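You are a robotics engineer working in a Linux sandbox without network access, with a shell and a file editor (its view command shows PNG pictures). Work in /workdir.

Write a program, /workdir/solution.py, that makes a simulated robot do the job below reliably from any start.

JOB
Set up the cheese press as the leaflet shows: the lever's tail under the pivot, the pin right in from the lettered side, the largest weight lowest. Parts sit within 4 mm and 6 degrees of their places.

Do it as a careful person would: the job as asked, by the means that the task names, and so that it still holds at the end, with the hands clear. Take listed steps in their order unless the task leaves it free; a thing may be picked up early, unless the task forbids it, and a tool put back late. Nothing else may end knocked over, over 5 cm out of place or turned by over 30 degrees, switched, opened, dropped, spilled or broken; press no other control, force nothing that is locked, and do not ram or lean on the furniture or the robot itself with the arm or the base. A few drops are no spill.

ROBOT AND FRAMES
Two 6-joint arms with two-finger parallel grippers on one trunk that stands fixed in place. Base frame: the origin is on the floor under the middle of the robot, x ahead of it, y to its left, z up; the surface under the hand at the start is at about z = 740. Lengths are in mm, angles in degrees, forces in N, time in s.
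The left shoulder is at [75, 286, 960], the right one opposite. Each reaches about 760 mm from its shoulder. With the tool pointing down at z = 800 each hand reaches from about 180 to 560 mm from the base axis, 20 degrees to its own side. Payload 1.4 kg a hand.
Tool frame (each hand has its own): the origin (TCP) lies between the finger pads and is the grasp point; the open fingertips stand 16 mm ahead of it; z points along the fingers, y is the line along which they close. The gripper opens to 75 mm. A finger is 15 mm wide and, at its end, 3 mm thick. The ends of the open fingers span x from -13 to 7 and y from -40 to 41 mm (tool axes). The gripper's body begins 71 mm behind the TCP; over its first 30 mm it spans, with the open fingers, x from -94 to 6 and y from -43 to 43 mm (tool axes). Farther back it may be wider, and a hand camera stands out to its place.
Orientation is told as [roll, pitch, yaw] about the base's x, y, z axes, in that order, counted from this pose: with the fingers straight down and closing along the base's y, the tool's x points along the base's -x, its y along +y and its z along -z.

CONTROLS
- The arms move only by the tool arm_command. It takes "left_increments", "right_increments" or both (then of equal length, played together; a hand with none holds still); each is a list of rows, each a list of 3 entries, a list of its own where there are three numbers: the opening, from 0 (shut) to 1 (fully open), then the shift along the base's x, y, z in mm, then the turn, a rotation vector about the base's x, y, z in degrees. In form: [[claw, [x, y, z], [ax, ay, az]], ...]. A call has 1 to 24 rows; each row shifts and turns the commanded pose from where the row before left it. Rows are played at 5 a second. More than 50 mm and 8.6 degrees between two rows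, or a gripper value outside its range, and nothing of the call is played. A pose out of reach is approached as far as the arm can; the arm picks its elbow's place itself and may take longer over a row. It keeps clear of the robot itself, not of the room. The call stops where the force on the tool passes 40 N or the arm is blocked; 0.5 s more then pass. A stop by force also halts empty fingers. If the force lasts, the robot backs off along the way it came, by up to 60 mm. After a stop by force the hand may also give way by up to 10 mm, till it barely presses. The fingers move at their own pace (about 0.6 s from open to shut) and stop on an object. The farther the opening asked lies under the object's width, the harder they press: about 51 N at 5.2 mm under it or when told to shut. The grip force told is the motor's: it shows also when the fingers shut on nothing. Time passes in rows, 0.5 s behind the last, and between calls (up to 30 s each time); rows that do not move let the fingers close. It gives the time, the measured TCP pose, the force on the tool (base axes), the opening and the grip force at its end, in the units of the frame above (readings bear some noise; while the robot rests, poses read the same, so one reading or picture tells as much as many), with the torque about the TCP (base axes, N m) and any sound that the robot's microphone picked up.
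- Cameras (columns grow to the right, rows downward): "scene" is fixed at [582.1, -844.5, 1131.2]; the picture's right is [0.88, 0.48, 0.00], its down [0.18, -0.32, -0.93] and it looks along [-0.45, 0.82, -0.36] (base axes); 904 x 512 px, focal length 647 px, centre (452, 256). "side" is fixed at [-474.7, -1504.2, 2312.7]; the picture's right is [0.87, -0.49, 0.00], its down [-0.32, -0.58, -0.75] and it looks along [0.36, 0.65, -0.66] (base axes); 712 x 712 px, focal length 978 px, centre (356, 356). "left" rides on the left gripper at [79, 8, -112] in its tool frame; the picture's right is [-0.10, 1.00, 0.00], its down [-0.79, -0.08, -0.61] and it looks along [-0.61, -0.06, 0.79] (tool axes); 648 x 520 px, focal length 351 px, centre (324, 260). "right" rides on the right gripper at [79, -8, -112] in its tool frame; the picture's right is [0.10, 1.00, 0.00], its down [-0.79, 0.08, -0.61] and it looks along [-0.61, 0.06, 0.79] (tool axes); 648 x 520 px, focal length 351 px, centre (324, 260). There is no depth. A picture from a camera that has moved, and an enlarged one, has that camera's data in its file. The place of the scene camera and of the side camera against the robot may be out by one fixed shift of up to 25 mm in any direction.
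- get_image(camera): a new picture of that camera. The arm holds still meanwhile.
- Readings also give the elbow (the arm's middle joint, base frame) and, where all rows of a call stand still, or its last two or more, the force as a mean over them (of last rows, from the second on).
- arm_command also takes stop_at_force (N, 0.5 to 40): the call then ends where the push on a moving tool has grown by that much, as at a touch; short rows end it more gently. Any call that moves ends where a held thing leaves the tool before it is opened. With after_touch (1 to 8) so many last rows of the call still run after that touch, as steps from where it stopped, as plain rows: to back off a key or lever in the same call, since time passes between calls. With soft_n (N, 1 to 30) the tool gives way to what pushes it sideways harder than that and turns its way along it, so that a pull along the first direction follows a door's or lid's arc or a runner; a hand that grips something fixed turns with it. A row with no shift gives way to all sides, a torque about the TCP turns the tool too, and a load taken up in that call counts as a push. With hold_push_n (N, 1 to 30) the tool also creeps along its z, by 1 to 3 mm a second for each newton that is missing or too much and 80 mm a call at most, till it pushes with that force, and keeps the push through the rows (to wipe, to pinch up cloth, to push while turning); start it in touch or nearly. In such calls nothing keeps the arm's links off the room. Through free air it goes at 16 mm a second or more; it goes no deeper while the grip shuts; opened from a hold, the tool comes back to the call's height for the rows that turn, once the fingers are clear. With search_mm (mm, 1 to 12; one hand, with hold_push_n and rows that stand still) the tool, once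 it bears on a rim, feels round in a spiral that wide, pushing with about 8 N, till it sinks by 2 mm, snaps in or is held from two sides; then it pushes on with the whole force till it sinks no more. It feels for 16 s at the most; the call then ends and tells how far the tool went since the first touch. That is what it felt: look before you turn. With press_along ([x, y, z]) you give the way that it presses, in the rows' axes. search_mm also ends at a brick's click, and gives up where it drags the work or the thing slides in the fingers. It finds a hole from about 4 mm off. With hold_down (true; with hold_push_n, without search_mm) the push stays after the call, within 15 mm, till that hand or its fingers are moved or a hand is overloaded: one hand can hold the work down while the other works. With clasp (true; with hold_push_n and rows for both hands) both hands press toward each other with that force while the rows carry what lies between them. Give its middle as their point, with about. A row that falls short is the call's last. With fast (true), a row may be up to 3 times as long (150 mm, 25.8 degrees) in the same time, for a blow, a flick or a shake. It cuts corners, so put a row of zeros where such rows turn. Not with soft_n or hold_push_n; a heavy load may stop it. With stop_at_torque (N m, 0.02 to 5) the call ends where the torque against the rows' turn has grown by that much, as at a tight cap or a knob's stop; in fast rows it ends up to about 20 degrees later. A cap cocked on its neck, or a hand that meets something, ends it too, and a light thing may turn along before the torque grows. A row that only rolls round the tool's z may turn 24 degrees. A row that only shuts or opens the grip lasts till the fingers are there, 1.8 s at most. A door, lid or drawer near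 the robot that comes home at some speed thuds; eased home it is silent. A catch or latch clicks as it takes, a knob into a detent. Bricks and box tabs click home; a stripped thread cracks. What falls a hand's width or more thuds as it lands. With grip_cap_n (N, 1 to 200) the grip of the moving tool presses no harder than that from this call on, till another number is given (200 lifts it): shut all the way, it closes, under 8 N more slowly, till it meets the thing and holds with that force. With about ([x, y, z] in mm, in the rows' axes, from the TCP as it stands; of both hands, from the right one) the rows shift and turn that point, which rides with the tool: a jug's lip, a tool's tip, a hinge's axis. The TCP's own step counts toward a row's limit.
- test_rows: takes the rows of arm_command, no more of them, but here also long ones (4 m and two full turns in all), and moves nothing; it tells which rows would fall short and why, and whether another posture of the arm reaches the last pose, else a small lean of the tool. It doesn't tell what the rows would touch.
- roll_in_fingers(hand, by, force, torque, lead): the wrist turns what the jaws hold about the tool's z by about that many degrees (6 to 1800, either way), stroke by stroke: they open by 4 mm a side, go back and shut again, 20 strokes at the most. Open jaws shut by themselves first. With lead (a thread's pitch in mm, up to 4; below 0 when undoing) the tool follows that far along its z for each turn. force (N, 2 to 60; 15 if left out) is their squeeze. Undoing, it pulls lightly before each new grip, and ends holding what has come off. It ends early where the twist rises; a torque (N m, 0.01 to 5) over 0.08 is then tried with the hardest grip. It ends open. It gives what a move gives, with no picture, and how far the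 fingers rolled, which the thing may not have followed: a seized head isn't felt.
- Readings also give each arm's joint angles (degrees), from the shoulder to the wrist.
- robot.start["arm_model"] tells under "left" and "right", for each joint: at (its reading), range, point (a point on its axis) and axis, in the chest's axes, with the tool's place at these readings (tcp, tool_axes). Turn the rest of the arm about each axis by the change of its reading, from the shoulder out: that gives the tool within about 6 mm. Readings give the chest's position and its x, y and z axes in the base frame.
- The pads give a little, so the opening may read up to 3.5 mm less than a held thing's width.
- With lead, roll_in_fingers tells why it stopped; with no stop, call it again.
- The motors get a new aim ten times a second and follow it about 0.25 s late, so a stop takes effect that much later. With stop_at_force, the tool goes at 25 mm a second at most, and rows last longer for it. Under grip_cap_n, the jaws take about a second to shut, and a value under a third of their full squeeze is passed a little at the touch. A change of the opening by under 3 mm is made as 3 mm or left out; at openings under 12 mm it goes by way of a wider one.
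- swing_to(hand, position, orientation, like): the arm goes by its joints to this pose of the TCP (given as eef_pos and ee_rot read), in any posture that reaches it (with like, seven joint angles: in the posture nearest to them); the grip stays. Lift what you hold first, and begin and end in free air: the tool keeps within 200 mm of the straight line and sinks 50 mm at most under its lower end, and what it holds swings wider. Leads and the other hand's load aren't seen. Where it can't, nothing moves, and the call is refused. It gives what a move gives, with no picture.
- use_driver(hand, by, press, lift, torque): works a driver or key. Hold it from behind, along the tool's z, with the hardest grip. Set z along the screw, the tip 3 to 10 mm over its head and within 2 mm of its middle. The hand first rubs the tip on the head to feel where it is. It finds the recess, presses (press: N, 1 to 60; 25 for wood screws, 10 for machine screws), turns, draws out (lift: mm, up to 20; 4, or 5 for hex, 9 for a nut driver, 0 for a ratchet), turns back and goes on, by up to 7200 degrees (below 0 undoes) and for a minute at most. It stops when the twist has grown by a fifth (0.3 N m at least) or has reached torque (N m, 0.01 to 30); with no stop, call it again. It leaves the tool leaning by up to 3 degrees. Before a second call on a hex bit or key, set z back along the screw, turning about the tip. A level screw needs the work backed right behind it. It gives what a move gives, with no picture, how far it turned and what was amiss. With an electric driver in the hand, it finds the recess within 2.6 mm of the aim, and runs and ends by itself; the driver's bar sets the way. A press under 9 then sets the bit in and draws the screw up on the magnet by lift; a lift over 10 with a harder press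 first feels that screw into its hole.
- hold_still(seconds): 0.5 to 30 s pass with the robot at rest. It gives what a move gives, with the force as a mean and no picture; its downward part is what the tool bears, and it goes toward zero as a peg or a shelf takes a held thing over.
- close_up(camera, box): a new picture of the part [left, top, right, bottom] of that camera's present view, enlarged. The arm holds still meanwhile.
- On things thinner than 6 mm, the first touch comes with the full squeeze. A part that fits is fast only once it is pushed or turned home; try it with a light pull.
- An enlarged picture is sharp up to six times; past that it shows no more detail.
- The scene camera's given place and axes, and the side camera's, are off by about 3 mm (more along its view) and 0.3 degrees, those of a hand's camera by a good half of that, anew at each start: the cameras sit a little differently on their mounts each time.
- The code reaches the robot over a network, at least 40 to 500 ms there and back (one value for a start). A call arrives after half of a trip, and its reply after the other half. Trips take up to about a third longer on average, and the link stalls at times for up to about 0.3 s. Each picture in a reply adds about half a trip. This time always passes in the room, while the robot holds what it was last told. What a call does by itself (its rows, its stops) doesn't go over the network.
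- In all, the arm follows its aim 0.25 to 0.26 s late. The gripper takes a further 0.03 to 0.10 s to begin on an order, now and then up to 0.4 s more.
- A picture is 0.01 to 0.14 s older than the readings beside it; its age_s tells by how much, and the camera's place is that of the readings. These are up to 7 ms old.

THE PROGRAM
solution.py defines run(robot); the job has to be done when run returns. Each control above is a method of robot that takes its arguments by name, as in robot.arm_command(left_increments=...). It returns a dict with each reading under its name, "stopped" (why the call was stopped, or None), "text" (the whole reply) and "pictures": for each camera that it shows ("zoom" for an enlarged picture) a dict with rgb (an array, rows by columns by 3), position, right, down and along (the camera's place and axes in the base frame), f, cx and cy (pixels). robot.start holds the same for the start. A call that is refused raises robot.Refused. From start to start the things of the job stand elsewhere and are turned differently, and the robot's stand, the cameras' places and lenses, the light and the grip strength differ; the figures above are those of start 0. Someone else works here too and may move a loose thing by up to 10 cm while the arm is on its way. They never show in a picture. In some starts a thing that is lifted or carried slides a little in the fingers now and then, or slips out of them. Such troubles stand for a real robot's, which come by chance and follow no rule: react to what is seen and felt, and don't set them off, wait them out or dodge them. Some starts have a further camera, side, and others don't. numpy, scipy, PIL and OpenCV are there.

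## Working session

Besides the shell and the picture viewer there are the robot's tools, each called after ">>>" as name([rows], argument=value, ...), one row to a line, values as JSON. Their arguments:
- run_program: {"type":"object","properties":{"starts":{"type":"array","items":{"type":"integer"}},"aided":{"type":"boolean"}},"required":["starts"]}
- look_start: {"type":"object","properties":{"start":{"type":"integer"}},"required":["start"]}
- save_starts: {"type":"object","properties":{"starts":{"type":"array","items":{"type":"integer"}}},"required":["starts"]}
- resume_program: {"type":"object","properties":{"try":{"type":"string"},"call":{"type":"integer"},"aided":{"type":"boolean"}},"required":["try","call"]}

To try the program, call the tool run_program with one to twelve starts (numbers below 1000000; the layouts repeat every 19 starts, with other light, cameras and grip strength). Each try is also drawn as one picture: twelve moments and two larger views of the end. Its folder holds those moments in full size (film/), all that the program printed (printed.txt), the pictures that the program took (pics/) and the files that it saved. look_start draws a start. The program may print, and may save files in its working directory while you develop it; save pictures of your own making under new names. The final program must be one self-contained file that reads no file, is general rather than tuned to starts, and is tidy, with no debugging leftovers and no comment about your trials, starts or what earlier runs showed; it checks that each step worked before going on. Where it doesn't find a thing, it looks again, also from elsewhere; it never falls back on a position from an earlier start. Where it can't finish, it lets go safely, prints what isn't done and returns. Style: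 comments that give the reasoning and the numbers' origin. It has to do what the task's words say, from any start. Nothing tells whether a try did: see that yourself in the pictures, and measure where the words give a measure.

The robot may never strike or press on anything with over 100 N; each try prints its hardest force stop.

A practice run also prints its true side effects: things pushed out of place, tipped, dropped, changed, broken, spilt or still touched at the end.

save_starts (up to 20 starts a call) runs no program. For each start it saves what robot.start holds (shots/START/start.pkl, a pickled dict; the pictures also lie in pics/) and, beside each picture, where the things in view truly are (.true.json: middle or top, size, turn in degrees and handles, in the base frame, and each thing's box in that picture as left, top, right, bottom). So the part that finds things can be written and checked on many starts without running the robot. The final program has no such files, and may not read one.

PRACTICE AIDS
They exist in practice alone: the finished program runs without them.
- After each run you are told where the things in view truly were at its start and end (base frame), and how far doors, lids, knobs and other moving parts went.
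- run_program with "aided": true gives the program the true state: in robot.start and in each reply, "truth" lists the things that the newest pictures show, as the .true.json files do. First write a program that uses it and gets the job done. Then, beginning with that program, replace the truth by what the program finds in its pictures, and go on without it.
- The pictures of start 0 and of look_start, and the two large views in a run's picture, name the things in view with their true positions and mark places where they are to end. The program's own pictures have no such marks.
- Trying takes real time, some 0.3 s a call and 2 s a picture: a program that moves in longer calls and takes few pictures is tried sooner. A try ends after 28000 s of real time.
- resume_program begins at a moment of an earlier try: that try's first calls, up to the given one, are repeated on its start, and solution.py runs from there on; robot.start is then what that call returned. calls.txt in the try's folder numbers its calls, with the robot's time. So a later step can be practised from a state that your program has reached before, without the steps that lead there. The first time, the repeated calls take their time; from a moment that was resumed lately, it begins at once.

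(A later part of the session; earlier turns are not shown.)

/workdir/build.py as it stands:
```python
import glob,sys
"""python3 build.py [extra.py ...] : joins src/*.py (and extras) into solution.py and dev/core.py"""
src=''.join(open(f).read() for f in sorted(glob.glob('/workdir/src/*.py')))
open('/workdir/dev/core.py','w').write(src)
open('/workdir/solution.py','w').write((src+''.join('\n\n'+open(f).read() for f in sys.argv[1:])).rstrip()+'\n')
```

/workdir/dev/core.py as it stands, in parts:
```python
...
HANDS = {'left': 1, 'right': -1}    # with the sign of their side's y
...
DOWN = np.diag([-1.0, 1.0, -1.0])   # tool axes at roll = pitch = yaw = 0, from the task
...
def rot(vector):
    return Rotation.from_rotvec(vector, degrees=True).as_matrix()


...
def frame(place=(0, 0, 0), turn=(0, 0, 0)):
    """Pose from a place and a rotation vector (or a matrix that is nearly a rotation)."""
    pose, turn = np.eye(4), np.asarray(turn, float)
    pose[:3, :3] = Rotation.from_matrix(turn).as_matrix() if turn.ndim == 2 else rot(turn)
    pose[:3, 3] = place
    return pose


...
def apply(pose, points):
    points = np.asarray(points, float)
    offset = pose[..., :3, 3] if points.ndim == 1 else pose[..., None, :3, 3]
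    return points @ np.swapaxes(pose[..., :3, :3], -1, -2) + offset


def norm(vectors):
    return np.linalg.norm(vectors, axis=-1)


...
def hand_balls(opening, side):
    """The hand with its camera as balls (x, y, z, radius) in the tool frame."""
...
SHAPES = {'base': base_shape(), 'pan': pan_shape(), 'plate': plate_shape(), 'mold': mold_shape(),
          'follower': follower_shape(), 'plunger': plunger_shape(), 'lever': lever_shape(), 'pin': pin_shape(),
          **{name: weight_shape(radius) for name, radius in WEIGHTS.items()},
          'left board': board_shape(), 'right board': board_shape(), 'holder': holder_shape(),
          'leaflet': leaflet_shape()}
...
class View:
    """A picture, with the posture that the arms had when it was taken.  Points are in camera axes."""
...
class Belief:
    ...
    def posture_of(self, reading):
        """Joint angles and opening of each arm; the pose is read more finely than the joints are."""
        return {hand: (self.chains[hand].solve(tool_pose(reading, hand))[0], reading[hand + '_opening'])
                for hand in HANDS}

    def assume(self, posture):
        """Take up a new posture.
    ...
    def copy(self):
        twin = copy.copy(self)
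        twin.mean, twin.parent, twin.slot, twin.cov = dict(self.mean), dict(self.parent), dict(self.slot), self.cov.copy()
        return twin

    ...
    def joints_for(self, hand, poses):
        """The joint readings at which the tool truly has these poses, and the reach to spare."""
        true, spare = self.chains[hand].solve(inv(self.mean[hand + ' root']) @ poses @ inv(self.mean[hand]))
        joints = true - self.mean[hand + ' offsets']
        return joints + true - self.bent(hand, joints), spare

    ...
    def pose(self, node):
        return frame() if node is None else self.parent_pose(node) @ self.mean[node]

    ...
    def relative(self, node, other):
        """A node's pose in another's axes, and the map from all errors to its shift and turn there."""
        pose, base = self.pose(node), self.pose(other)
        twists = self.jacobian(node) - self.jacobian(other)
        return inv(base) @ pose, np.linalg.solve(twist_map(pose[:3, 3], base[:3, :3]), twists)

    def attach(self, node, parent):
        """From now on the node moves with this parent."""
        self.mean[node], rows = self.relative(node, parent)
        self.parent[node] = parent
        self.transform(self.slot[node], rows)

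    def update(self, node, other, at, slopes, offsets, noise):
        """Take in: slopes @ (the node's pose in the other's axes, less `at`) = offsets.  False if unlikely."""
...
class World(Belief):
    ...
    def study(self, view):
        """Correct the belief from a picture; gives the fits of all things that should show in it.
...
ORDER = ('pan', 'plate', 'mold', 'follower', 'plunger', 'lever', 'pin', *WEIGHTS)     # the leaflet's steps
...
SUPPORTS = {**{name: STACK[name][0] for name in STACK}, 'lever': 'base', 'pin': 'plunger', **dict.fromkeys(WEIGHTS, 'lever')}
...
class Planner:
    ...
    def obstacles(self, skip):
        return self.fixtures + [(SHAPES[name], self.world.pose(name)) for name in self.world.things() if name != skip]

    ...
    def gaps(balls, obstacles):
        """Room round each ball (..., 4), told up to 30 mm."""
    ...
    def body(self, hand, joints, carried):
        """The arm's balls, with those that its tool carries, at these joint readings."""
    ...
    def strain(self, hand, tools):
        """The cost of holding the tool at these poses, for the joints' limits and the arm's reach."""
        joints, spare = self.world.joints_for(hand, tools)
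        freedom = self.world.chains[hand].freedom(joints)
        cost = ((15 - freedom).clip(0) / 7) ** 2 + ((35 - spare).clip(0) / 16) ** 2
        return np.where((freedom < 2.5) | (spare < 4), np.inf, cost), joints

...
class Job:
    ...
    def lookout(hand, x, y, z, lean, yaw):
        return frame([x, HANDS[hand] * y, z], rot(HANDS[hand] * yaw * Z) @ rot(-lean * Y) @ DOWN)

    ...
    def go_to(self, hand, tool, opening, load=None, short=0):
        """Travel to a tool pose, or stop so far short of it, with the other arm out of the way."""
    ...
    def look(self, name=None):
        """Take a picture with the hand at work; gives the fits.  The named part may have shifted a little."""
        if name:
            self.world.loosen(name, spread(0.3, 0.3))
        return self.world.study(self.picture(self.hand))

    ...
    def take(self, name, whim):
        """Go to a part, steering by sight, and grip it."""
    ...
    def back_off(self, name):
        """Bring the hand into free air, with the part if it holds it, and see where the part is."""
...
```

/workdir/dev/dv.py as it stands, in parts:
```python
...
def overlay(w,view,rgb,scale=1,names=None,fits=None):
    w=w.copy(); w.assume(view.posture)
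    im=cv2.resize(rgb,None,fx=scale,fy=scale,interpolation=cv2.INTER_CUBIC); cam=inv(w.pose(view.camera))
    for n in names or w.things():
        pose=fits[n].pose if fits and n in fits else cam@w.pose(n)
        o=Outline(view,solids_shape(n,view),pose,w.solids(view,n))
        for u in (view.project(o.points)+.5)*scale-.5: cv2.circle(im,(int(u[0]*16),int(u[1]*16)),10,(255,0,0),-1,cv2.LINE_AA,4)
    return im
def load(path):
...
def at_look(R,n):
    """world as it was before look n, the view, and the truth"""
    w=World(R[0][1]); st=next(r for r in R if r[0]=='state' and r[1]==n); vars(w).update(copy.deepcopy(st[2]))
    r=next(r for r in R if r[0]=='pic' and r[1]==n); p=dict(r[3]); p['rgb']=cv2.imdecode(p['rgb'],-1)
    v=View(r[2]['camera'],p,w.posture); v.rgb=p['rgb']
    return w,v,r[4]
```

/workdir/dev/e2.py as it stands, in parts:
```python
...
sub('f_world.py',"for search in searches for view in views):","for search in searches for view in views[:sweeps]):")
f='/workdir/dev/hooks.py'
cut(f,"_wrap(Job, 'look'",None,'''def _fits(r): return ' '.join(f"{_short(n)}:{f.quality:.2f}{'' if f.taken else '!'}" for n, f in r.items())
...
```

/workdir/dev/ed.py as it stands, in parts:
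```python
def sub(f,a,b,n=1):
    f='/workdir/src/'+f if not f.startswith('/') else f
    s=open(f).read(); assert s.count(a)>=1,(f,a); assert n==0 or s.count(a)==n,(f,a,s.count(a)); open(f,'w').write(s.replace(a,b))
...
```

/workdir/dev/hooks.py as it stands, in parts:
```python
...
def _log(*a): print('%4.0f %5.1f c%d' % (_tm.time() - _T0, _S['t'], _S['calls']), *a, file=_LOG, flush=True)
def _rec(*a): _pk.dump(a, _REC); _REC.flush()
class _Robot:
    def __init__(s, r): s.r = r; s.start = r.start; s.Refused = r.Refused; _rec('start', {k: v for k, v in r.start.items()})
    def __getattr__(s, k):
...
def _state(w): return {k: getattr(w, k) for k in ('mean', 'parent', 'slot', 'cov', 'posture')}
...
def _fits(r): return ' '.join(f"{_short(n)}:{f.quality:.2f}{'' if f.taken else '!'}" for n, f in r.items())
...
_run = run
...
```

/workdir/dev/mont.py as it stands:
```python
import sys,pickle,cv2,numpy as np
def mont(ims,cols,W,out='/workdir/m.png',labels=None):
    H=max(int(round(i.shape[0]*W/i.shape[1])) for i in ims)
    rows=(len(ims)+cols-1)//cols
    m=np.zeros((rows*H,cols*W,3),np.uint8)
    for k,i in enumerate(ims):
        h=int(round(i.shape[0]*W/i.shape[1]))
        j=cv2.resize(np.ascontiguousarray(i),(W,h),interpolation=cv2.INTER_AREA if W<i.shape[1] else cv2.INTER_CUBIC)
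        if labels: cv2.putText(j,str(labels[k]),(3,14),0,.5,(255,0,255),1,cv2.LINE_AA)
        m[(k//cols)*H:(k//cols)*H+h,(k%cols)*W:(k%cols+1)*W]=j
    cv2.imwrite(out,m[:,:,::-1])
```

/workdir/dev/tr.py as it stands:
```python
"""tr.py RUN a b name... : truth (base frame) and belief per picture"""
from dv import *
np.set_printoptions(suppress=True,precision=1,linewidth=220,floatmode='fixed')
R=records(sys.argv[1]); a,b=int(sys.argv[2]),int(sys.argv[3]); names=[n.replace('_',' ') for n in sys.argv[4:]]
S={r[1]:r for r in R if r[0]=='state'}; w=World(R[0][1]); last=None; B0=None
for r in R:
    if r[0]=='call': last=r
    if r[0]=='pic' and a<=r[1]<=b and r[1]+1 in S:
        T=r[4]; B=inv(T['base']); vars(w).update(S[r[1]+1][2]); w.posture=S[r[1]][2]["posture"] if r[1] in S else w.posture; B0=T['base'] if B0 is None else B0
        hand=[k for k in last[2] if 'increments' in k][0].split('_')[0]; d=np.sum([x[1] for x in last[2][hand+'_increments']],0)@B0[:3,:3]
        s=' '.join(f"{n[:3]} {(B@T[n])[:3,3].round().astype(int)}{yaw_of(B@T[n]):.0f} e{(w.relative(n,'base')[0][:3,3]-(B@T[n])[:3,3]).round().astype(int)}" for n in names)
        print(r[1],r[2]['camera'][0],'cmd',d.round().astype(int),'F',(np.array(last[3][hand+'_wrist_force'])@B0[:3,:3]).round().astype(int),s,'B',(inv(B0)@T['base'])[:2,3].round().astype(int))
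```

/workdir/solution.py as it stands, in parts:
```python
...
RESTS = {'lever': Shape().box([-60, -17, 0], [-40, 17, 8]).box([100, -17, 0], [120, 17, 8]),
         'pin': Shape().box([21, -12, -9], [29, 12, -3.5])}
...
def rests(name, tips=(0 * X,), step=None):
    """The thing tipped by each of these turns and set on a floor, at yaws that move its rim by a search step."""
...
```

```bash
cd /workdir/dev; export OMP_NUM_THREADS=1; python3 tr.py 017_start5 112 130 plunger | cut -c1-100 | awk 'NR%3==1'; grep -h -B3 -A2 "STOP" ../runs/017_start*/log.txt | cut -c1-420 | head -40
```

```text
112 l cmd [-7  0 -5] F [10  2  7] plu [ 0  3 88]-1 e[0 0 1] B [0 0]
115 l cmd [ 0 -1 -2] F [ 9  5 16] plu [-2  3 86]-1 e[2 0 2] B [-3  0]
118 l cmd [-2 -2 -4] F [13  9 26] plu [-4  3 84]-1 e[4 1 4] B [-6  1]
121 s cmd [-5  2 -1] F [12  6 27] plu [-7  2 80]-3 e[7 2 8] B [-15   1]
124 l cmd [4 0 0] F [ 9  5 28] plu [-9  0 76]-1 e[ 9  3 12] B [-22   1]
127 l cmd [1 2 0] F [ 5  3 29] plu [-8 -2 80]-2 e[8 5 8] B [-20   1]
130 l cmd [-2  1 48] F [ 1  0 -3] plu [-5  0 88]-1 e[-1  2  0] B [-1  1]
 410 203.6 c84 look#37 r mold:0.75 follo:0.69 rightB:0.81 mediu:0.69 small:0.52 large:0.79 pin:0.65
 415 207.6 c86 look#38 r mold:0.73 rightB:0.80 follo:0.69 small:0.47! mediu:0.77 large:0.75 pin:0.68
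 420 210.3 c87  grip 0 -> 4.5
 428 213.7 c88 STOP stopped in row 14 (right hand): the held thing left the tool; the commanded pose is now the measured one [('left_eef_pos', [267.5, 426.0, 1002.7]), ('left_wrist_force', [-0.7, 0.1, -0.7]), ('right_eef_pos', [287.0, -178.5, 862.5]), ('right_wrist_force', [0.4, -0.1, -2.7])]
 428 213.7 c88 FAIL in back_off the right arm stopped short (stopped in row 14 (right hand): the held thing left the tool; the commanded pose is now the measured one)
 431 217.7 c89 == locate mold
--
 543 320.6 c165 look#71 r plung:0.75 base:0.79 rightB:0.95 small:0.78 holde:0.76 lever:0.65 leftB:0.77 pan:0.82 leafl:0.72!
 547 322.7 c167 look#72 r plung:0.76 base:0.81 rightB:0.95 small:0.78 holde:0.75 lever:0.64 leftB:0.81 pan:0.82 leafl:0.72!
 551 325.1 c168  grip 0 -> 33.5
 558 327.9 c169 STOP stopped in row 13 (right hand): the held thing left the tool; the commanded pose is now the measured one [('left_eef_pos', [257.9, 434.9, 1006.2]), ('left_wrist_force', [0.5, -0.5, 0.5]), ('right_eef_pos', [486.1, -340.9, 855.8]), ('right_wrist_force', [-0.1, 0.1, -3.1])]
 558 327.9 c169 FAIL in back_off the right arm stopped short (stopped in row 13 (right hand): the held thing left the tool; the commanded pose is now the measured one)
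 566 331.7 c170 == locate plunger
--
5361 2052.4 c1295    step T was [-0.7  0.   0.2] miss [ 0.8  0.9  2.  -0.3 -0.1  0.3] ex -1.6 lead [-1.1 -1.7  3.3] true [  6.2 -31.2 164. ] est-true [ 11.4   9.1 -11.5] F [4.9, 5.5, 0.0]
5375 2055.3 c1297 look#616 r base:0.57 pan:0.83 plate:0.70 lever:0.11! mold:0.57 leftB:0.70 rightB:0.59 holde:0.86 pin:0.65 leafl:0.14! plung:0.21! follo:0.74
5375 2055.3 c1297    step T was [8.4 0.6 2. ] miss [-0.5 -2.2 -2.1 -0.9  1.2  0.1] ex -1.0 lead [-1.3 -1.9  2.3] true [ -1.3 -26.  167. ] est-true [ 11.5   9.8 -12. ] F [-5.2, -6.6, -2.3]
5382 2057.3 c1298 STOP None [('left_eef_pos', [288.1, 439.2, 1009.4]), ('left_wrist_force', [0.4, 0.1, -0.2]), ('right_eef_pos', [317.3, -22.8, 918.4]), ('right_wrist_force', [-4.9, -6.8, -3.4]), ('right hand out of reach, approached as far as the arm can', 'row 2 (row 2: joint 4 at its end (1 is at the shoulder); short by 4.0 mm and 1.0 degrees)')]
5382 2057.3 c1298 FAIL in step the right arm stopped short (out of reach)
5382 2057.3 c1298 FAIL in bring the right arm stopped short (out of reach)
--
5449 2071.7 c1304 look#619 r base:0.64 pan:0.89 lever:0.13! plate:0.56 rightB:0.73 pin:0.48! holde:0.85 small:0.75 mold:0.61 leafl:0.16! leftB:0.76 plung:0.35!
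5449 2071.7 c1304    wide pin (3, 5) True
5449 2071.7 c1304    step b was [-5.6  1.  -8. ] miss [ 2.3  6.9 -8.  -1.2 15.7 -6.9] ex 14.7 lead [-10.6  18.7  17.7] true [ 28.2 -42.5 155. ] est-true [16.3  1.5 -1.5] F [0.4, -0.4, 8.2]
5466 2074.9 c1305 STOP None [('left_eef_pos', [288.1, 439.2, 1009.4]), ('left_wrist_force', [-0.1, 0.6, -0.5]), ('right_eef_pos', [296.1, -61.6, 902.1]), ('right_wrist_force', [1.9, 2.4, 12.5]), ('right hand out of reach, approached as far as the arm can', 'row 7 (row 7: joint 4 at its end (1 is at the shoulder); short by 3.0 mm and 1.0 degrees)')]
5466 2074.9 c1305 FAIL in step the right arm stopped short (out of reach)
5466 2074.9 c1305 FAIL in back_off the right arm stopped short (out of reach)
5495 2079.4 c1307 STOP None [('left_eef_pos', [288.1, 439.2, 1009.4]), ('left_wrist_force', [0.1, 0.5, -0.5]), ('right_eef_pos', [291.9, -70.3, 895.3]), ('right_wrist_force', [4.3, 4.3, 16.1]), ('right hand out of reach, approached as far as the arm can', 'row 4 (row 4: joint 4 at its end (1 is at the shoulder); short by 3.0 mm and 1.0 degrees)')]
5495 2079.4 c1307 FAIL in step the right arm stopped short (out of reach)
5495 2079.4 c1307 FAIL in back_off the right arm stopped short (out of reach)
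5505 2080.8 c1308 STOP None [('left_eef_pos', [288.1, 439.2, 1009.4]), ('left_wrist_force', [-0.1, 0.0, 0.5]), ('right_eef_pos', [291.7, -69.8, 895.4]), ('right_wrist_force', [5.0, 5.0, 14.5]), ('right hand out of reach, approached as far as the arm can', 'row 3 (row 3: joint 4 at its end (1 is at the shoulder); short by 4.0 mm and 0.0 degrees)')]
5505 2080.8 c1308 FAIL in back_off the right arm stopped short (out of reach)
5516 2082.1 c1309 STOP None [('left_eef_pos', [288.1, 439.2, 1009.4]), ('left_wrist_force', [0.1, -0.1, -0.1]), ('right_eef_pos', [290.6, -69.2, 895.4]), ('right_wrist_force', [5.8, 2.7, 10.6]), ('right hand out of reach, approached as far as the arm can', 'row 4 (row 4: joint 4 at its end (1 is at the shoulder); short by 6.0 mm and 0.0 degrees)')]
5516 2082.1 c1309 FAIL in back_off the right arm stopped short (out of reach)
5525 2083.5 c1310 STOP None [('left_eef_pos', [288.1, 439.2, 1009.4]), ('left_wrist_force', [0.0, 0.6, -0.2]), ('right_eef_pos', [288.0, -68.0, 895.5]), ('right_wrist_force', [8.0, 3.8, 7.8]), ('right hand out of reach, approached as far as the arm can', 'row 4 (row 4: joint 4 at its end (1 is at the shoulder); short by 6.0 mm and 0.0 degrees)')]
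5525 2083.5 c1310 FAIL in back_off the right arm stopped short (out of reach)
5532 2084.5 c1312 look#620 r base:0.65 lever:0.11! rightB:0.73 pan:0.85 plate:0.59 pin:0.61 holde:0.87 leafl:0.17! small:0.79 mediu:0.88 leftB:0.71 mold:0.55
--
5671 2114.6 c1316 look#621 r rightB:0.96 base:0.80 pin:0.62
5693 2119.6 c1318 look#622 r rightB:0.83 base:0.90! pin:0.61
```

```bash
cd /workdir/dev; cat t52.py; cat truthlib.py; cat sm.py; cat ed.py; head -5 ../runs/017_start9/calls.txt; sed -n 274,280p ../runs/017_start9/calls.txt | cut -c1-200
```

```text
from dv import *
ims=[];L=[]
for run,n in (('017_start9',140),('017_start5',650),('017_start7',154)):
    R=records(run); w,v,T=at_look(R,n); w.study(v)
    c=v.project(apply(w.relative('pin',v.camera)[0],[22,0,0])).astype(int); print(v.focal,v.size,c, norm(w.relative('pin',v.camera)[0][:3,3]))
    a=cv2.resize(v.rgb,None,fx=2,fy=2,interpolation=cv2.INTER_CUBIC); o=overlay(w,v,v.rgb,2)
    for im in (a,o): ims.append(np.pad(im,((400,400),(400,400),(0,0)))[2*c[1]+400-200:2*c[1]+400+200,2*c[0]+400-400:2*c[0]+400+400]); L.append(n)
mont(ims,2,800,labels=L)
import numpy as np
from scipy.spatial.transform import Rotation
def frame(p=(0,0,0),t=(0,0,0)):
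    T=np.eye(4); T[:3,:3]=Rotation.from_rotvec(t,degrees=True).as_matrix(); T[:3,3]=p; return T
NAMES={'cheese press base':'base','whey pan':'pan','draining plate':'plate','cheese mold':'mold','curd follower':'follower','forked plunger':'plunger','press lever':'lever','plunger pin':'pin','large iron weight':'large weight','medium iron weight':'medium weight','small iron weight':'small weight','cheese press leaflet':'leaflet'}
def truths(truth):
    P={}
    for t in truth:
        n=NAMES.get(t['name'])
        if t['name'].endswith('parts board'): n='right board' if t['size'][2]>20 else 'left board'
        if n=='pin': P[n]=frame(t['centre'],[0,0,t['yaw']+90])@frame([-12,0,0])
        elif n=='leaflet': P[n]=frame(t['centre'],[0,0,t['yaw']+90])@frame([-96.5,0,-t['size'][2]/2])
        elif n: P[n]=frame(t['centre'],[0,0,t['yaw']])@frame([{'base':-50,'lever':-49}.get(n,0),0,-t['size'][2]/2])
    return P
import sys,re,glob
for d in sorted(glob.glob(f'/workdir/runs/{sys.argv[1]}*')):
    if len(sys.argv)>2 and d.split('start')[-1] not in sys.argv[2:]: continue
    out=[]; l=''
    for l in open(d+'/log.txt'):
        if '== bring' in l: out.append('\n   '+l.split('bring')[1].strip()[:6]+' ')
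        elif ' step ' in l: out.append(l.split(' step ')[1][0])
        elif 'PLAN' in l and ' down ' in l: out.append('v')
        elif 'HOME' in l: out.append(' H '+re.sub(r' +',' ',l[l.find('true'):l.find('turn')].strip()).replace('est-true','e').replace('true ',''))
        elif 'FAIL in' in l and any('FAIL in '+k in l for k in ('take','bring','locate','back_off')): out.append('\n   ! '+l.strip()[:16]+' '+l.split('FAIL in')[1].strip()[:90])
        elif 'CRASH' in l: out.append('\n   CRASH')
    print(d.split('/')[-1],''.join(out),'\n  ',l.strip()[:60])
def sub(f,a,b,n=1):
    f='/workdir/src/'+f if not f.startswith('/') else f
    s=open(f).read(); assert s.count(a)>=1,(f,a); assert n==0 or s.count(a)==n,(f,a,s.count(a)); open(f,'w').write(s.replace(a,b))
def cut(f,a,b,new):
    f='/workdir/src/'+f if not f.startswith('/') else f
    s=open(f).read(); i=s.index(a); j=s.index(b,i+1) if b else len(s); open(f,'w').write(s[:i]+new+s[j:])
1 2.9 s arm_command
2 6.0 s arm_command
3 9.4 s arm_command
4 9.5 s get_image
5 12.6 s arm_command
274 485.8 s arm_command
275 489.6 s arm_command
276 489.7 s get_image
277 508.5 s arm_command
278 513.5 s arm_command
279 516.5 s arm_command
280 516.6 s get_image
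```

```bash
cd /workdir; sed -n '1221,1249p;1315,1352p' runs/017_start5/log.txt | cut -c12-205
```

```text
 c1270 == bring large weight
 c1270 PLAN large weight right cost 0.9 home pad [-0.8  0.1 11.4] lean 48
 c1273 look#605 r leafl:0.88 lever:0.69 large:0.72 base:0.92 leftB:0.79
 c1275 look#606 r lever:0.59 leafl:0.90 large:0.70 leftB:0.84
 c1277 look#607 r lever:0.66 leafl:0.89 large:0.70 leftB:0.71
 c1277    step f was [  6.1   1.2 -12.8] miss [-1.8  0.7  4.3 -0.6  0.3  0.1] ex -1.8 lead [1.2 1.8 3.8] true [170.2  12.9 217. ] est-true [1.9 2.  0.2] F [-4.5, -4.4, -5.7]
 c1279 look#608 r lever:0.65 leafl:0.88 large:0.70 leftB:0.71
 c1279    step f was [-1.5  1.6 -0.9] miss [-1.9  0.5  0.2 -0.7  0.5 -0.1] ex -0.4 lead [0.9 1.1 0.3] true [170.2  11.9 216. ] est-true [2.2 1.9 0.1] F [3.5, 2.6, -0.5]
 c1280 glance#609 lever:0.72 leftB:0.77 large:0.88 leafl:0.88 true [170.2  11.9 216. ] est-true [0.8 1.3 0.8]
 c1282 look#610 r lever:0.67 leafl:0.88 large:0.69 leftB:0.68
 c1282    step f was [-2.8  0.8 -3.6] miss [-2.6 -1.2  3.3 -0.2  1.   0.1] ex 1.2 lead [0.8 2.2 2.7] true [172.2   9.9 210. ] est-true [ 0.   1.8 -0.1] F [0.6, 1.7, -2.0]
 c1284 look#611 r lever:0.67 leafl:0.86 large:0.68 leftB:0.66
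 c1284    step f was [-2.7 -1.1  3.1] miss [-0.2 -0.7  2.8 -0.3  0.4  0.2] ex -0.7 lead [1.2 1.9 2.6] true [173.2  10.9 210. ] est-true [0.9 2.6 0.2] F [-2.8, -1.1, -2.9]
 c1286 look#612 r lever:0.69 leafl:0.88 large:0.70 leftB:0.68
 c1286    step T was [-0.4 -0.9 -5.9] miss [ 0.2 -0.8  0.3 -0.2  0.3  0.4] ex -2.0 lead [-0.3 -0.1 -0.1] true [174.2  10.8 204. ] est-true [ 0.2  3.1 -0. ] F [3.9, 3.1, -1.0]
 c1288 look#613 r lever:0.72 leafl:0.89 large:0.67 leftB:0.64
 c1288    step T was [ 0.2 -0.5 -8.4] miss [ 0.2 -0.7  1.3 -0.2  0.4  0.3] ex -2.0 lead [-0.5  0.2  0.9] true [173.2  10.9 194. ] est-true [1.2 2.9 0.2] F [3.1, 1.4, -0.3]
 c1290 look#614 r lever:0.71 leafl:0.89 large:0.67 leftB:0.83
 c1290    step T was [ 0.1 -0.5 -7.4] miss [ 0.4 -0.6  0.2 -0.2  0.4  0.2] ex -2.1 lead [-0.6  0.   1.2] true [173.2  11.9 187. ] est-true [ 1.3  2.1 -0.3] F [5.2, 3.6, 0.3]
 c1292 look#615 r lever:0.71 leafl:0.89 large:0.65 leftB:0.88
 c1292    step T was [ 0.2 -0.6 -8.5] miss [ 0.4 -0.2 -2.  -0.1  0.2  0.2] ex -0.4 lead [-0.2 -0.5 -0.5] true [173.2  11.9 180. ] est-true [1.2 2.6 0.1] F [3.3, 2.0, -0.8]
 c1294 look#616 r lever:0.80 leafl:0.90 large:0.61 leftB:0.87
 c1294    step T was [  0.2  -0.2 -10.6] miss [-0.5 -0.2  2.  -0.   0.3  0.2] ex -2.1 lead [ 0.4 -0.3  1. ] true [172.2  11.9 168. ] est-true [ 1.4  2.3 -0.5] F [7.1, 3.7, -0.9]
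 c1296 look#617 r lever:0.81 leafl:0.91 large:0.65 leftB:0.88
 c1296    step T was [-0.6 -0.2 -6.5] miss [ 0.3 -0.2 -1.8  0.1 -0.1  0.2] ex -0.6 lead [-0.2  0.1 -0.3] true [173.2  11.9 163. ] est-true [ 1.2  2.9 -0.2] F [2.8, 1.5, -0.1]
 c1297  grip 70.0 -> 69.9
 c1297    LEFT large weight true [173.3  13.9 161. ] est-true [1.1 0.9 1.8]
 c1299 look#618 r leafl:0.87 large:0.71 lever:0.35! leftB:0.86
 c1299    HOME large weight true [173.3  13.9 161. ] est-true [1.2 1.4 0.4] turn [  -1.3    0.3 -147. ]
 c1366 == bring small weight
 c1366 PLAN small weight right cost 1.1 home pad [-0.4 -0.3 13.8] lean 48
 c1369 look#649 r leafl:0.84 mediu:0.69 small:0.67! large:0.87 lever:0.64
 c1369    wide small weight (3, 5) True
 c1369    wide base (3, 1) False
 c1370 glance#650 base:0.63 leafl:0.80 leftB:0.64 pan:0.79 rightB:0.90 mold:0.76 lever:0.72 plung:0.70 plate:0.67 follo:0.72 large:0.83 mediu:0.57 pin:0.62 small:0.00! true [ 0.   0.  -0.5] est-
 c1372 look#651 r leafl:0.88 mediu:0.65 large:0.72 small:0.75 leftB:0.90 lever:0.61
 c1374 look#652 r leafl:0.86 large:0.72 mediu:0.67 small:0.75 leftB:0.90 lever:0.62
 c1374    step f was [-0.4 -0.3 -9.6] miss [-0.3  0.   2.5  0.2  0.2 -0.1] ex -2.2 lead [ 0.1 -0.2  2. ] true [171.2  12.9 216. ] est-true [2.9 3.3 1.3] F [1.9, 0.6, 0.8]
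 c1376 look#653 r leafl:0.86 large:0.73 mediu:0.68 small:0.74 lever:0.69 leftB:0.90
 c1376    step f was [-0.4  0.1 -2.7] miss [-0.2  0.6 -0.6  0.2  0.3 -0.1] ex -1.7 lead [ 0.3 -0.6 -0.8] true [172.3  13.9 214. ] est-true [1.8 2.9 1.3] F [-3.8, -3.9, -1.0]
 c1377 glance#654 leftB:0.77 mediu:0.66 lever:0.73 large:0.82 small:0.51 true [171.3  13.9 214. ] est-true [1.2 1.7 1.2]
 c1379 look#655 r leafl:0.87 mediu:0.66 large:0.70 small:0.75 lever:0.63 leftB:0.89
 c1379    step f was [-1.8  0.3 -3.7] miss [-0.3  0.6 -0.1  0.8  0.3 -0.9] ex -0.8 lead [ 0.  -0.2  0.4] true [172.3  14.9 210. ] est-true [1.2 1.9 1.6] F [-2.0, -2.5, 0.5]
 c1381 look#656 r leafl:0.87 mediu:0.61 large:0.70 small:0.70 lever:0.70 leftB:0.89
 c1381    step T was [-0.4  0.8 -8.9] miss [ 0.1  1.3  0.2  0.2 -0.  -0.6] ex -1.8 lead [ 0.3 -1.1  0.3] true [172.3  15.9 201. ] est-true [1.2 1.5 1.5] F [-4.2, -4.4, -0.9]
 c1383 look#657 r leafl:0.88 large:0.71 mediu:0.63 small:0.72 lever:0.78 leftB:0.89
 c1383    step T was [-0.4  0.8 -7.6] miss [ 0.4  0.7 -1.3  0.1 -0.1 -0.5] ex -1.1 lead [ 0.1 -1.3 -1. ] true [173.3  15.9 195. ] est-true [0.7 1.9 1.2] F [0.5, -0.7, 1.6]
 c1385 look#658 r leafl:0.90 large:0.71 lever:0.83 mediu:0.58 small:0.57 leftB:0.88
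 c1385    step T was [ 0.   0.4 -8.9] miss [ 1.4  0.8 -4.   0.2 -0.6 -0.5] ex 1.6 lead [-0.7 -1.9 -4.1] true [173.3  16.9 190. ] est-true [1.5 2.  1.2] F [-4.1, -2.5, 3.1]
 c1387 look#659 r leafl:0.89 large:0.68 lever:0.85 mediu:0.55 small:0.59 leftB:0.88
 c1387    step T was [ 0.7  0.1 -4.4] miss [ 2.3  1.5 -4.   0.2 -1.2 -0.5] ex 1.6 lead [-1.4 -3.5 -6.6] true [173.4  19.9 189. ] est-true [1.9 1.  1.8] F [-0.8, 0.5, 5.8]
 c1389 look#660 r leafl:0.90 large:0.71 lever:0.85 mediu:0.58 small:0.57 leftB:0.89
 c1389    step T was [ 1.3  0.  -4.4] miss [ 2.3  1.2 -4.   0.3 -1.1 -0.2] ex 1.6 lead [-2.2 -4.9 -9. ] true [173.4  20.8 189. ] est-true [2.1 1.5 1.5] F [-9.6, -6.8, 2.4]
 c1392 look#661 r leafl:0.85 large:0.73 mediu:0.64 small:0.73 lever:0.73 leftB:0.84
 c1392    step b was [ 1.8  1.9 18.6] miss [ 0.2  0.2  9.2 -0.1  0.8  0.7] ex -1.1 lead [-0.6 -0.2  6.1] true [173.4  19.9 200. ] est-true [1.3 2.2 0.5] F [-2.1, -1.5, -4.8]
 c1394 look#662 r leafl:0.86 large:0.70 mediu:0.66 small:0.74 leftB:0.89 lever:0.60
 c1394    step b was [ 0.2  0.2 12.7] miss [ 2.9  0.4 -3.4 -0.1 -0.2  0.6] ex 0.9 lead [-2.5 -1.4  3.1] true [175.4  21.8 216. ] est-true [1.8 2.1 0.6] F [7.5, 6.1, -0.6]
 c1396 look#663 r leafl:0.87 large:0.72 mediu:0.68 small:0.75 leftB:0.90 lever:0.52
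 c1396    step b was [2.9 0.4 1.6] miss [ 0.  -0.   1.7 -0.2  0.1  0.6] ex -1.9 lead [-2.4 -0.6  4.6] true [173.4  19.9 216. ] est-true [1.7 2.  0.5] F [7.2, 5.2, -0.8]
 c1398 look#664 r leafl:0.87 large:0.73 mediu:0.68 small:0.75 leftB:0.90 lever:0.65
 c1398    step f was [0.4 1.5 2.1] miss [ 0.6  1.2  1.9 -0.3  0.2  0.1] ex -2.2 lead [-2.3 -1.2  4.6] true [173.4  19.9 216. ] est-true [2.  1.9 0.7] F [2.8, 1.9, -1.9]
 c1400 look#665 r leafl:0.85 mediu:0.66 large:0.72 small:0.76 leftB:0.90 lever:0.63
 c1400    step f was [ 0.6  1.3 -3.1] miss [-2.4 -0.   2.3 -0.4  0.9  0.2] ex 0.1 lead [1.8 1.5 1.9] true [172.3  16.9 210. ] est-true [1.2 2.  1.4] F [4.6, 3.2, -2.0]
 c1402 look#666 r leafl:0.86 mediu:0.66 large:0.74 small:0.75 leftB:0.90 lever:0.61
 c1402    step f was [-2.6 -0.1  2.2] miss [-1.3 -0.6  1.4 -0.3  0.5 -0.2] ex -1.0 lead [2.  2.6 1.5] true [173.3  16.9 211. ] est-true [1.6 2.4 1.2] F [5.6, 4.6, 0.5]
 c1403 glance#667 leftB:0.78 mediu:0.64 lever:0.73 large:0.83 small:0.55 true [173.3  16.9 211. ] est-true [0.4 2.  1.7]
 c1405 look#668 r leafl:0.83 large:0.73 mediu:0.66 small:0.75 leftB:0.90 lever:0.59
```

```bash
cd /workdir/dev; cat >> hooks.py <<'EOF'

def _restore(robot):
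    """dev only: rebuild the Job from an earlier try's record (dev/res.txt lists: run call)"""
    def records(run):
        out = []
        with open(f'/workdir/runs/{run}/rec.pkl', 'rb') as f:
            while True:
                try: out.append(_pk.load(f))
                except (EOFError, _pk.UnpicklingError): return out
    best = None
    for line in open('/workdir/dev/res.txt'):
        run, call = line.split()[:2]; call = int(call); R = records(run); start = R[0][1]
        n = start.get('_calls', 0); state = rep = None; T = {}; pics = start.get('_pics', 0)
        for r in R:
            if r[0] in ('call', 'pic'):
                if n == call: break
                n += 1
                if r[0] == 'call': rep = r[3]
                else: T = r[4]; pics = r[1]
            if r[0] == 'state': state = r[2]
        if state is None: state = next(r[2] for r in R if r[0] == 'state')
        d = abs(rep['t'] - robot.start.get('t', rep['t'])) + sum(norm(np.subtract(rep[k], robot.start[k])) for k in ('left_eef_pos', 'right_eef_pos'))
        if best is None or d < best[0]: best = d, run, call, start, state, rep, T, pics, line.split()[2:]
    d, run, call, start, state, rep, T, pics, words = best
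    now = robot.start; robot.start = start = dict(start, _calls=call, _pics=pics); _S.update(calls=call, n=pics, truth=dict(T), rep=rep)
    job = Job(_Robot(robot)); w = job.world; vars(w).update(copy.deepcopy(state)); w.assume(w.posture_of(now))
    job.done = list(ORDER[:[n.split()[0] for n in ORDER].index(words[0])])
    for name in job.done: w.attach(name, SUPPORTS[name])
    job.hand = max(HANDS, key=lambda h: norm(w.pose(h)[:3, 3] - job.lookout(h, *job.PARKING)[:3, 3])); job.parked = HANDS.keys() - {job.hand}
    for h in HANDS: job.arms[h].opening = now[h + '_opening']
    _log('RESUMED', run, call, 'mismatch %.1f' % d, job.hand, job.done)
    return job
def run(robot):
    try:
        if 'arm_model' in robot.start and robot.start['t'] < 1: _run(_Robot(robot))
        else: _go(_restore(robot))
    except Exception:
        import traceback; _log('CRASH', traceback.format_exc()); print('CRASH')
    finally: _log('END')
def _go(job): job.work()
EOF
cat > exp5.py <<'EOF'
def _go(job):
    w=job.world; r=job.robot
    def zoom(cam,name,half):
        p=r.start['pictures'][cam]; m=apply(w.relative(name,cam+' camera')[0],SHAPES[name].middle); c=m[:2]*p['f']/m[2]+[p['cx'],p['cy']]; size=np.array(p['rgb'].shape[1::-1]); h=size/size[0]*half*p['f']/m[2]
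        c=np.clip(c,h,size-h); _rec('state',_S['n']+1,_state(w),()); rep=r.close_up(camera=cam,box=np.r_[c-h,c+h].round().astype(int).tolist())
        _log('zoom',_S['n'],cam,_fits(w.study(View(cam,rep['pictures']['zoom'],w.posture))))
    zoom('scene','pin',50)
    P=w.pose('pin')
    for yaw,lean in ((90,-35),(90,0),(-90,-35),(-90,0),(0,-20),(180,-20),(45,0),(-45,0),(135,0),(-135,0),(0,15),(180,15)):
        R=P[:3,:3]@rot(yaw*Z)@rot(-lean*Y)@DOWN; cam=w.mean['right camera']; tool=frame(apply(P,[12,0,0])-R@apply(cam,[0,0,215]),R)
        if not np.isfinite(job.planner.strain('right',tool)[0]) or job.planner.gaps(job.planner.body('right',w.joints_for('right',tool)[0],hand_balls(75,-1)),job.planner.obstacles(None)).min()<12: _log('skip',yaw,lean); continue
        try: job.go_to('right',tool,75)
        except Failure: continue
        job.look(); zoom('right','pin',45)
    job.take('pin',0); zoom('right','pin',45); job.back_off('pin'); zoom('right','pin',45); zoom('scene','pin',50)
EOF
cd ..; grep -n "take pan" -B2 -A4 runs/017_start9/log.txt | cut -c1-120; sed -n 22,30p runs/017_start9/calls.txt
```

```text
14- 161  51.4 c25 find holder True (array([ 517.4, -305.7,  749.9]), 'tilt 1') 
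15- 174  51.4 c25 find leaflet True (array([591.5, -63.1, 727.7]), 'tilt 0') [587.9 -71.6 740.5]
16: 179  51.4 c25 == take pan
17- 180  51.4 c25 PLAN pan left cost 0.2 home pad [ 0.  60.6 13.3] lean -0
18- 208  89.0 c28 look#10 l pan:0.78 leftB:0.93 base:0.53
19- 212  92.2 c30 look#11 l pan:0.76 leftB:0.93 base:0.52
20- 216  95.3 c32 look#12 l pan:0.75 leftB:0.90 base:0.55
22 44.0 s get_image
23 47.6 s arm_command
24 51.4 s arm_command
25 51.4 s get_image
26 85.0 s arm_command
27 89.0 s arm_command
28 89.0 s get_image
29 92.2 s arm_command
30 92.3 s get_image
```

```bash
cd /workdir/dev; python3 - <<'EOF'
from ed import *
h='/workdir/dev/hooks.py'
sub(h,"def __init__(s, r): s.r = r; s.start = r.start; s.Refused = r.Refused; _rec('start', {k: v for k, v in r.start.items()})","def __init__(s, r, start=None): s.r = r; s.start = start or r.start; s.Refused = r.Refused; _rec('start', {k: v for k, v in s.start.items()})")
sub(h,"now = robot.start; robot.start = start = dict(start, _calls=call, _pics=pics);","now = robot.start; start = dict(start, _calls=call, _pics=pics, _rests=rests);")
sub(h,"job = Job(_Robot(robot)); w = job.world;","job = Job(_Robot(robot, start)); w = job.world; job.planner.fixtures += [(RESTS[k], p) for k, p in rests.items()];")
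sub(h,"        d = abs(rep['t']","        rests = start.get('_rests') or {k: next(r[2] for r in R if r[0] == 'state')['mean'][k] for k in RESTS}\n        d = abs(rep['t']")
sub(h,"best = d, run, call, start, state, rep, T, pics, line.split()[2:]","best = d, run, call, start, state, rep, T, pics, rests, line.split()[2:]")
sub(h,"d, run, call, start, state, rep, T, pics, words = best","d, run, call, start, state, rep, T, pics, rests, words = best")
EOF
echo "017_start9 24 pan" > res.txt; cd ..; python3 build.py dev/hooks.py dev/exp5.py; tail -3 solution.py | cut -c1-100
```

```text
        except Failure: continue
        job.look(); zoom('right','pin',45)
    job.take('pin',0); zoom('right','pin',45); job.back_off('pin'); zoom('right','pin',45); zoom('sc
```

>>> resume_program(try="017_start9", call=24, aided=true)

```text
start 9: the program ran to its end; ended at 74 s after 12 calls; force stops 0; side effects: none; picture: runs/018_start9/film.png
truly, at the start (base frame, mm): cheese press base middle [430.0, -45.0, 832.0], turned -87.0 degrees; whey pan middle [322.0, 238.0, 759.0], turned -91.0 degrees; draining plate middle [477.0, 236.0, 760.0], turned -91.0 degrees; cheese mold middle [320.0, -310.0, 784.0], turned -90.0 degrees; curd follower middle [435.0, -305.0, 768.0], turned -90.0 degrees; forked plunger middle [528.0, -335.0, 788.0], turned 19.0 degrees; press lever middle [398.0, 352.0, 787.0], turned -1.0 degrees; plunger pin middle [307.0, -417.0, 759.0], turned -90.0 degrees; large iron weight middle [385.0, -417.0, 757.0], turned -90.0 degrees; medium iron weight middle [457.0, -404.0, 757.0], turned 77.0 degrees; small iron weight middle [528.0, -413.0, 757.0], turned -94.0 degrees; cheese press parts board middle [398.0, 267.0, 749.0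], turned -91.0 degrees; cheese press parts board middle [405.0, -355.0, 752.0], turned -90.0 degrees
truly, at the end (base frame, mm): cheese press base middle [430.0, -45.0, 832.0], turned -87.0 degrees; whey pan middle [322.0, 238.0, 759.0], turned -91.0 degrees; draining plate middle [477.0, 236.0, 760.0], turned -91.0 degrees; cheese mold middle [320.0, -310.0, 784.0], turned -90.0 degrees; curd follower middle [435.0, -305.0, 768.0], turned -90.0 degrees; forked plunger middle [528.0, -335.0, 788.0], turned 19.0 degrees; press lever middle [398.0, 352.0, 787.0], turned -1.0 degrees; plunger pin middle [307.0, -417.0, 759.0], turned -90.0 degrees; large iron weight middle [385.0, -417.0, 757.0], turned -90.0 degrees; medium iron weight middle [457.0, -404.0, 757.0], turned 77.0 degrees; small iron weight middle [528.0, -413.0, 757.0], turned -94.0 degrees; cheese press parts board middle [405.0, -355.0, 752.0], turned -90.0 degrees; cheese press parts board middle [398.0, 267.0, 749.0], turned -91.0 degrees; blue t-shirt middle [585.0, -616.0, 768.0], its own corners (two of the hem, then the upper outer ends) [[522.0, -598.0, 742.0], [551.0, -685.0, 742.0], [581.0, -712.0, 741.0], [541.0, -534.0, 741.0]], the middle of its top edge [685.0, -637.0, 742.0], 20% lying open
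CRASH
```

```bash
cd /workdir; cat runs/018_start9/log.txt | cut -c1-200; head -30 runs/018_start9/calls.txt | tail -14
```

```text
  38   0.0 c24 RESUMED 017_start9 24 mismatch 0.4 right []
  39   0.0 c25 zoom 9 scene pin:0.79 large:0.86 mold:0.89 rightB:0.78
  39   0.0 c25 skip 90 -35
  39   0.0 c25 skip 90 0
  46  59.5 c28 look#10 r follo:0.73 mold:0.75 rightB:0.94 mediu:0.81 pin:0.81 large:0.89
  47  59.5 c29 zoom 11 right pin:0.85
  47  59.5 c29 skip -90 0
  55  68.5 c32 look#12 r rightB:0.91 mold:0.68 pin:0.80 base:0.70 large:0.78
  56  68.5 c33 zoom 13 right pin:0.80
  56  68.5 c33 skip 180 -20
  60  73.5 c35 look#14 r pin:0.79 rightB:0.82 large:0.78 mold:0.93 leftB:0.62
  61  73.5 c36 zoom 15 right pin:0.79 large:0.82 rightB:0.82 mold:0.94
  61  73.5 c36 skip -45 0
  61  73.5 c36 skip 135 0
  61  73.5 c36 skip -135 0
  61  73.5 c36 skip 0 15
  61  73.5 c36 skip 180 15
  61  73.5 c36 CRASH Traceback (most recent call last):
  File "solution.py", line 1898, in run
    else: _go(_restore(robot))
          ~~~^^^^^^^^^^^^^^^^^
  File "solution.py", line 1919, in _go
    job.take('pin',0); zoom('right','pin',45); job.back_off('pin'); zoom('right','pin',45); zoom('scene','pin',50)
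    ~~~~~~~~^^^^^^^^^
  File "solution.py", line 1828, in g
    x = before(s, *a, **k) if before else None
        ~~~~~~^^^^^^^^^^^^
TypeError: <lambda>() takes 2 positional arguments but 3 were given

  61  73.5 c36 END
17 38.1 s arm_command
18 38.2 s get_image
19 41.1 s arm_command
20 41.2 s get_image
21 44.0 s arm_command
22 44.0 s get_image
23 47.6 s arm_command
24 51.4 s arm_command
25 51.7 s close_up
26 55.8 s arm_command
27 59.5 s arm_command
28 59.6 s get_image
29 60.2 s close_up
30 64.4 s arm_command
```

```bash
cd /workdir/dev; export OMP_NUM_THREADS=1; cat > t54.py <<'EOF'
"""t54.py RUN names n... : whole picture raw + overlay"""
from dv import *
R=records(sys.argv[1]); ims=[]; L=[]; names=None if sys.argv[2]=='all' else sys.argv[2].replace('_',' ').split(',')
for n in map(int,sys.argv[3:]):
    w,v,T=at_look(R,n); w.study(v); ims+=[overlay(w,v,v.rgb,1.4,names)]; L+=[n]
mont(ims,2,900,labels=L)
EOF
python3 t54.py 018_start9 pin 9 11 13 15 && echo ok
```

```text
ok
```

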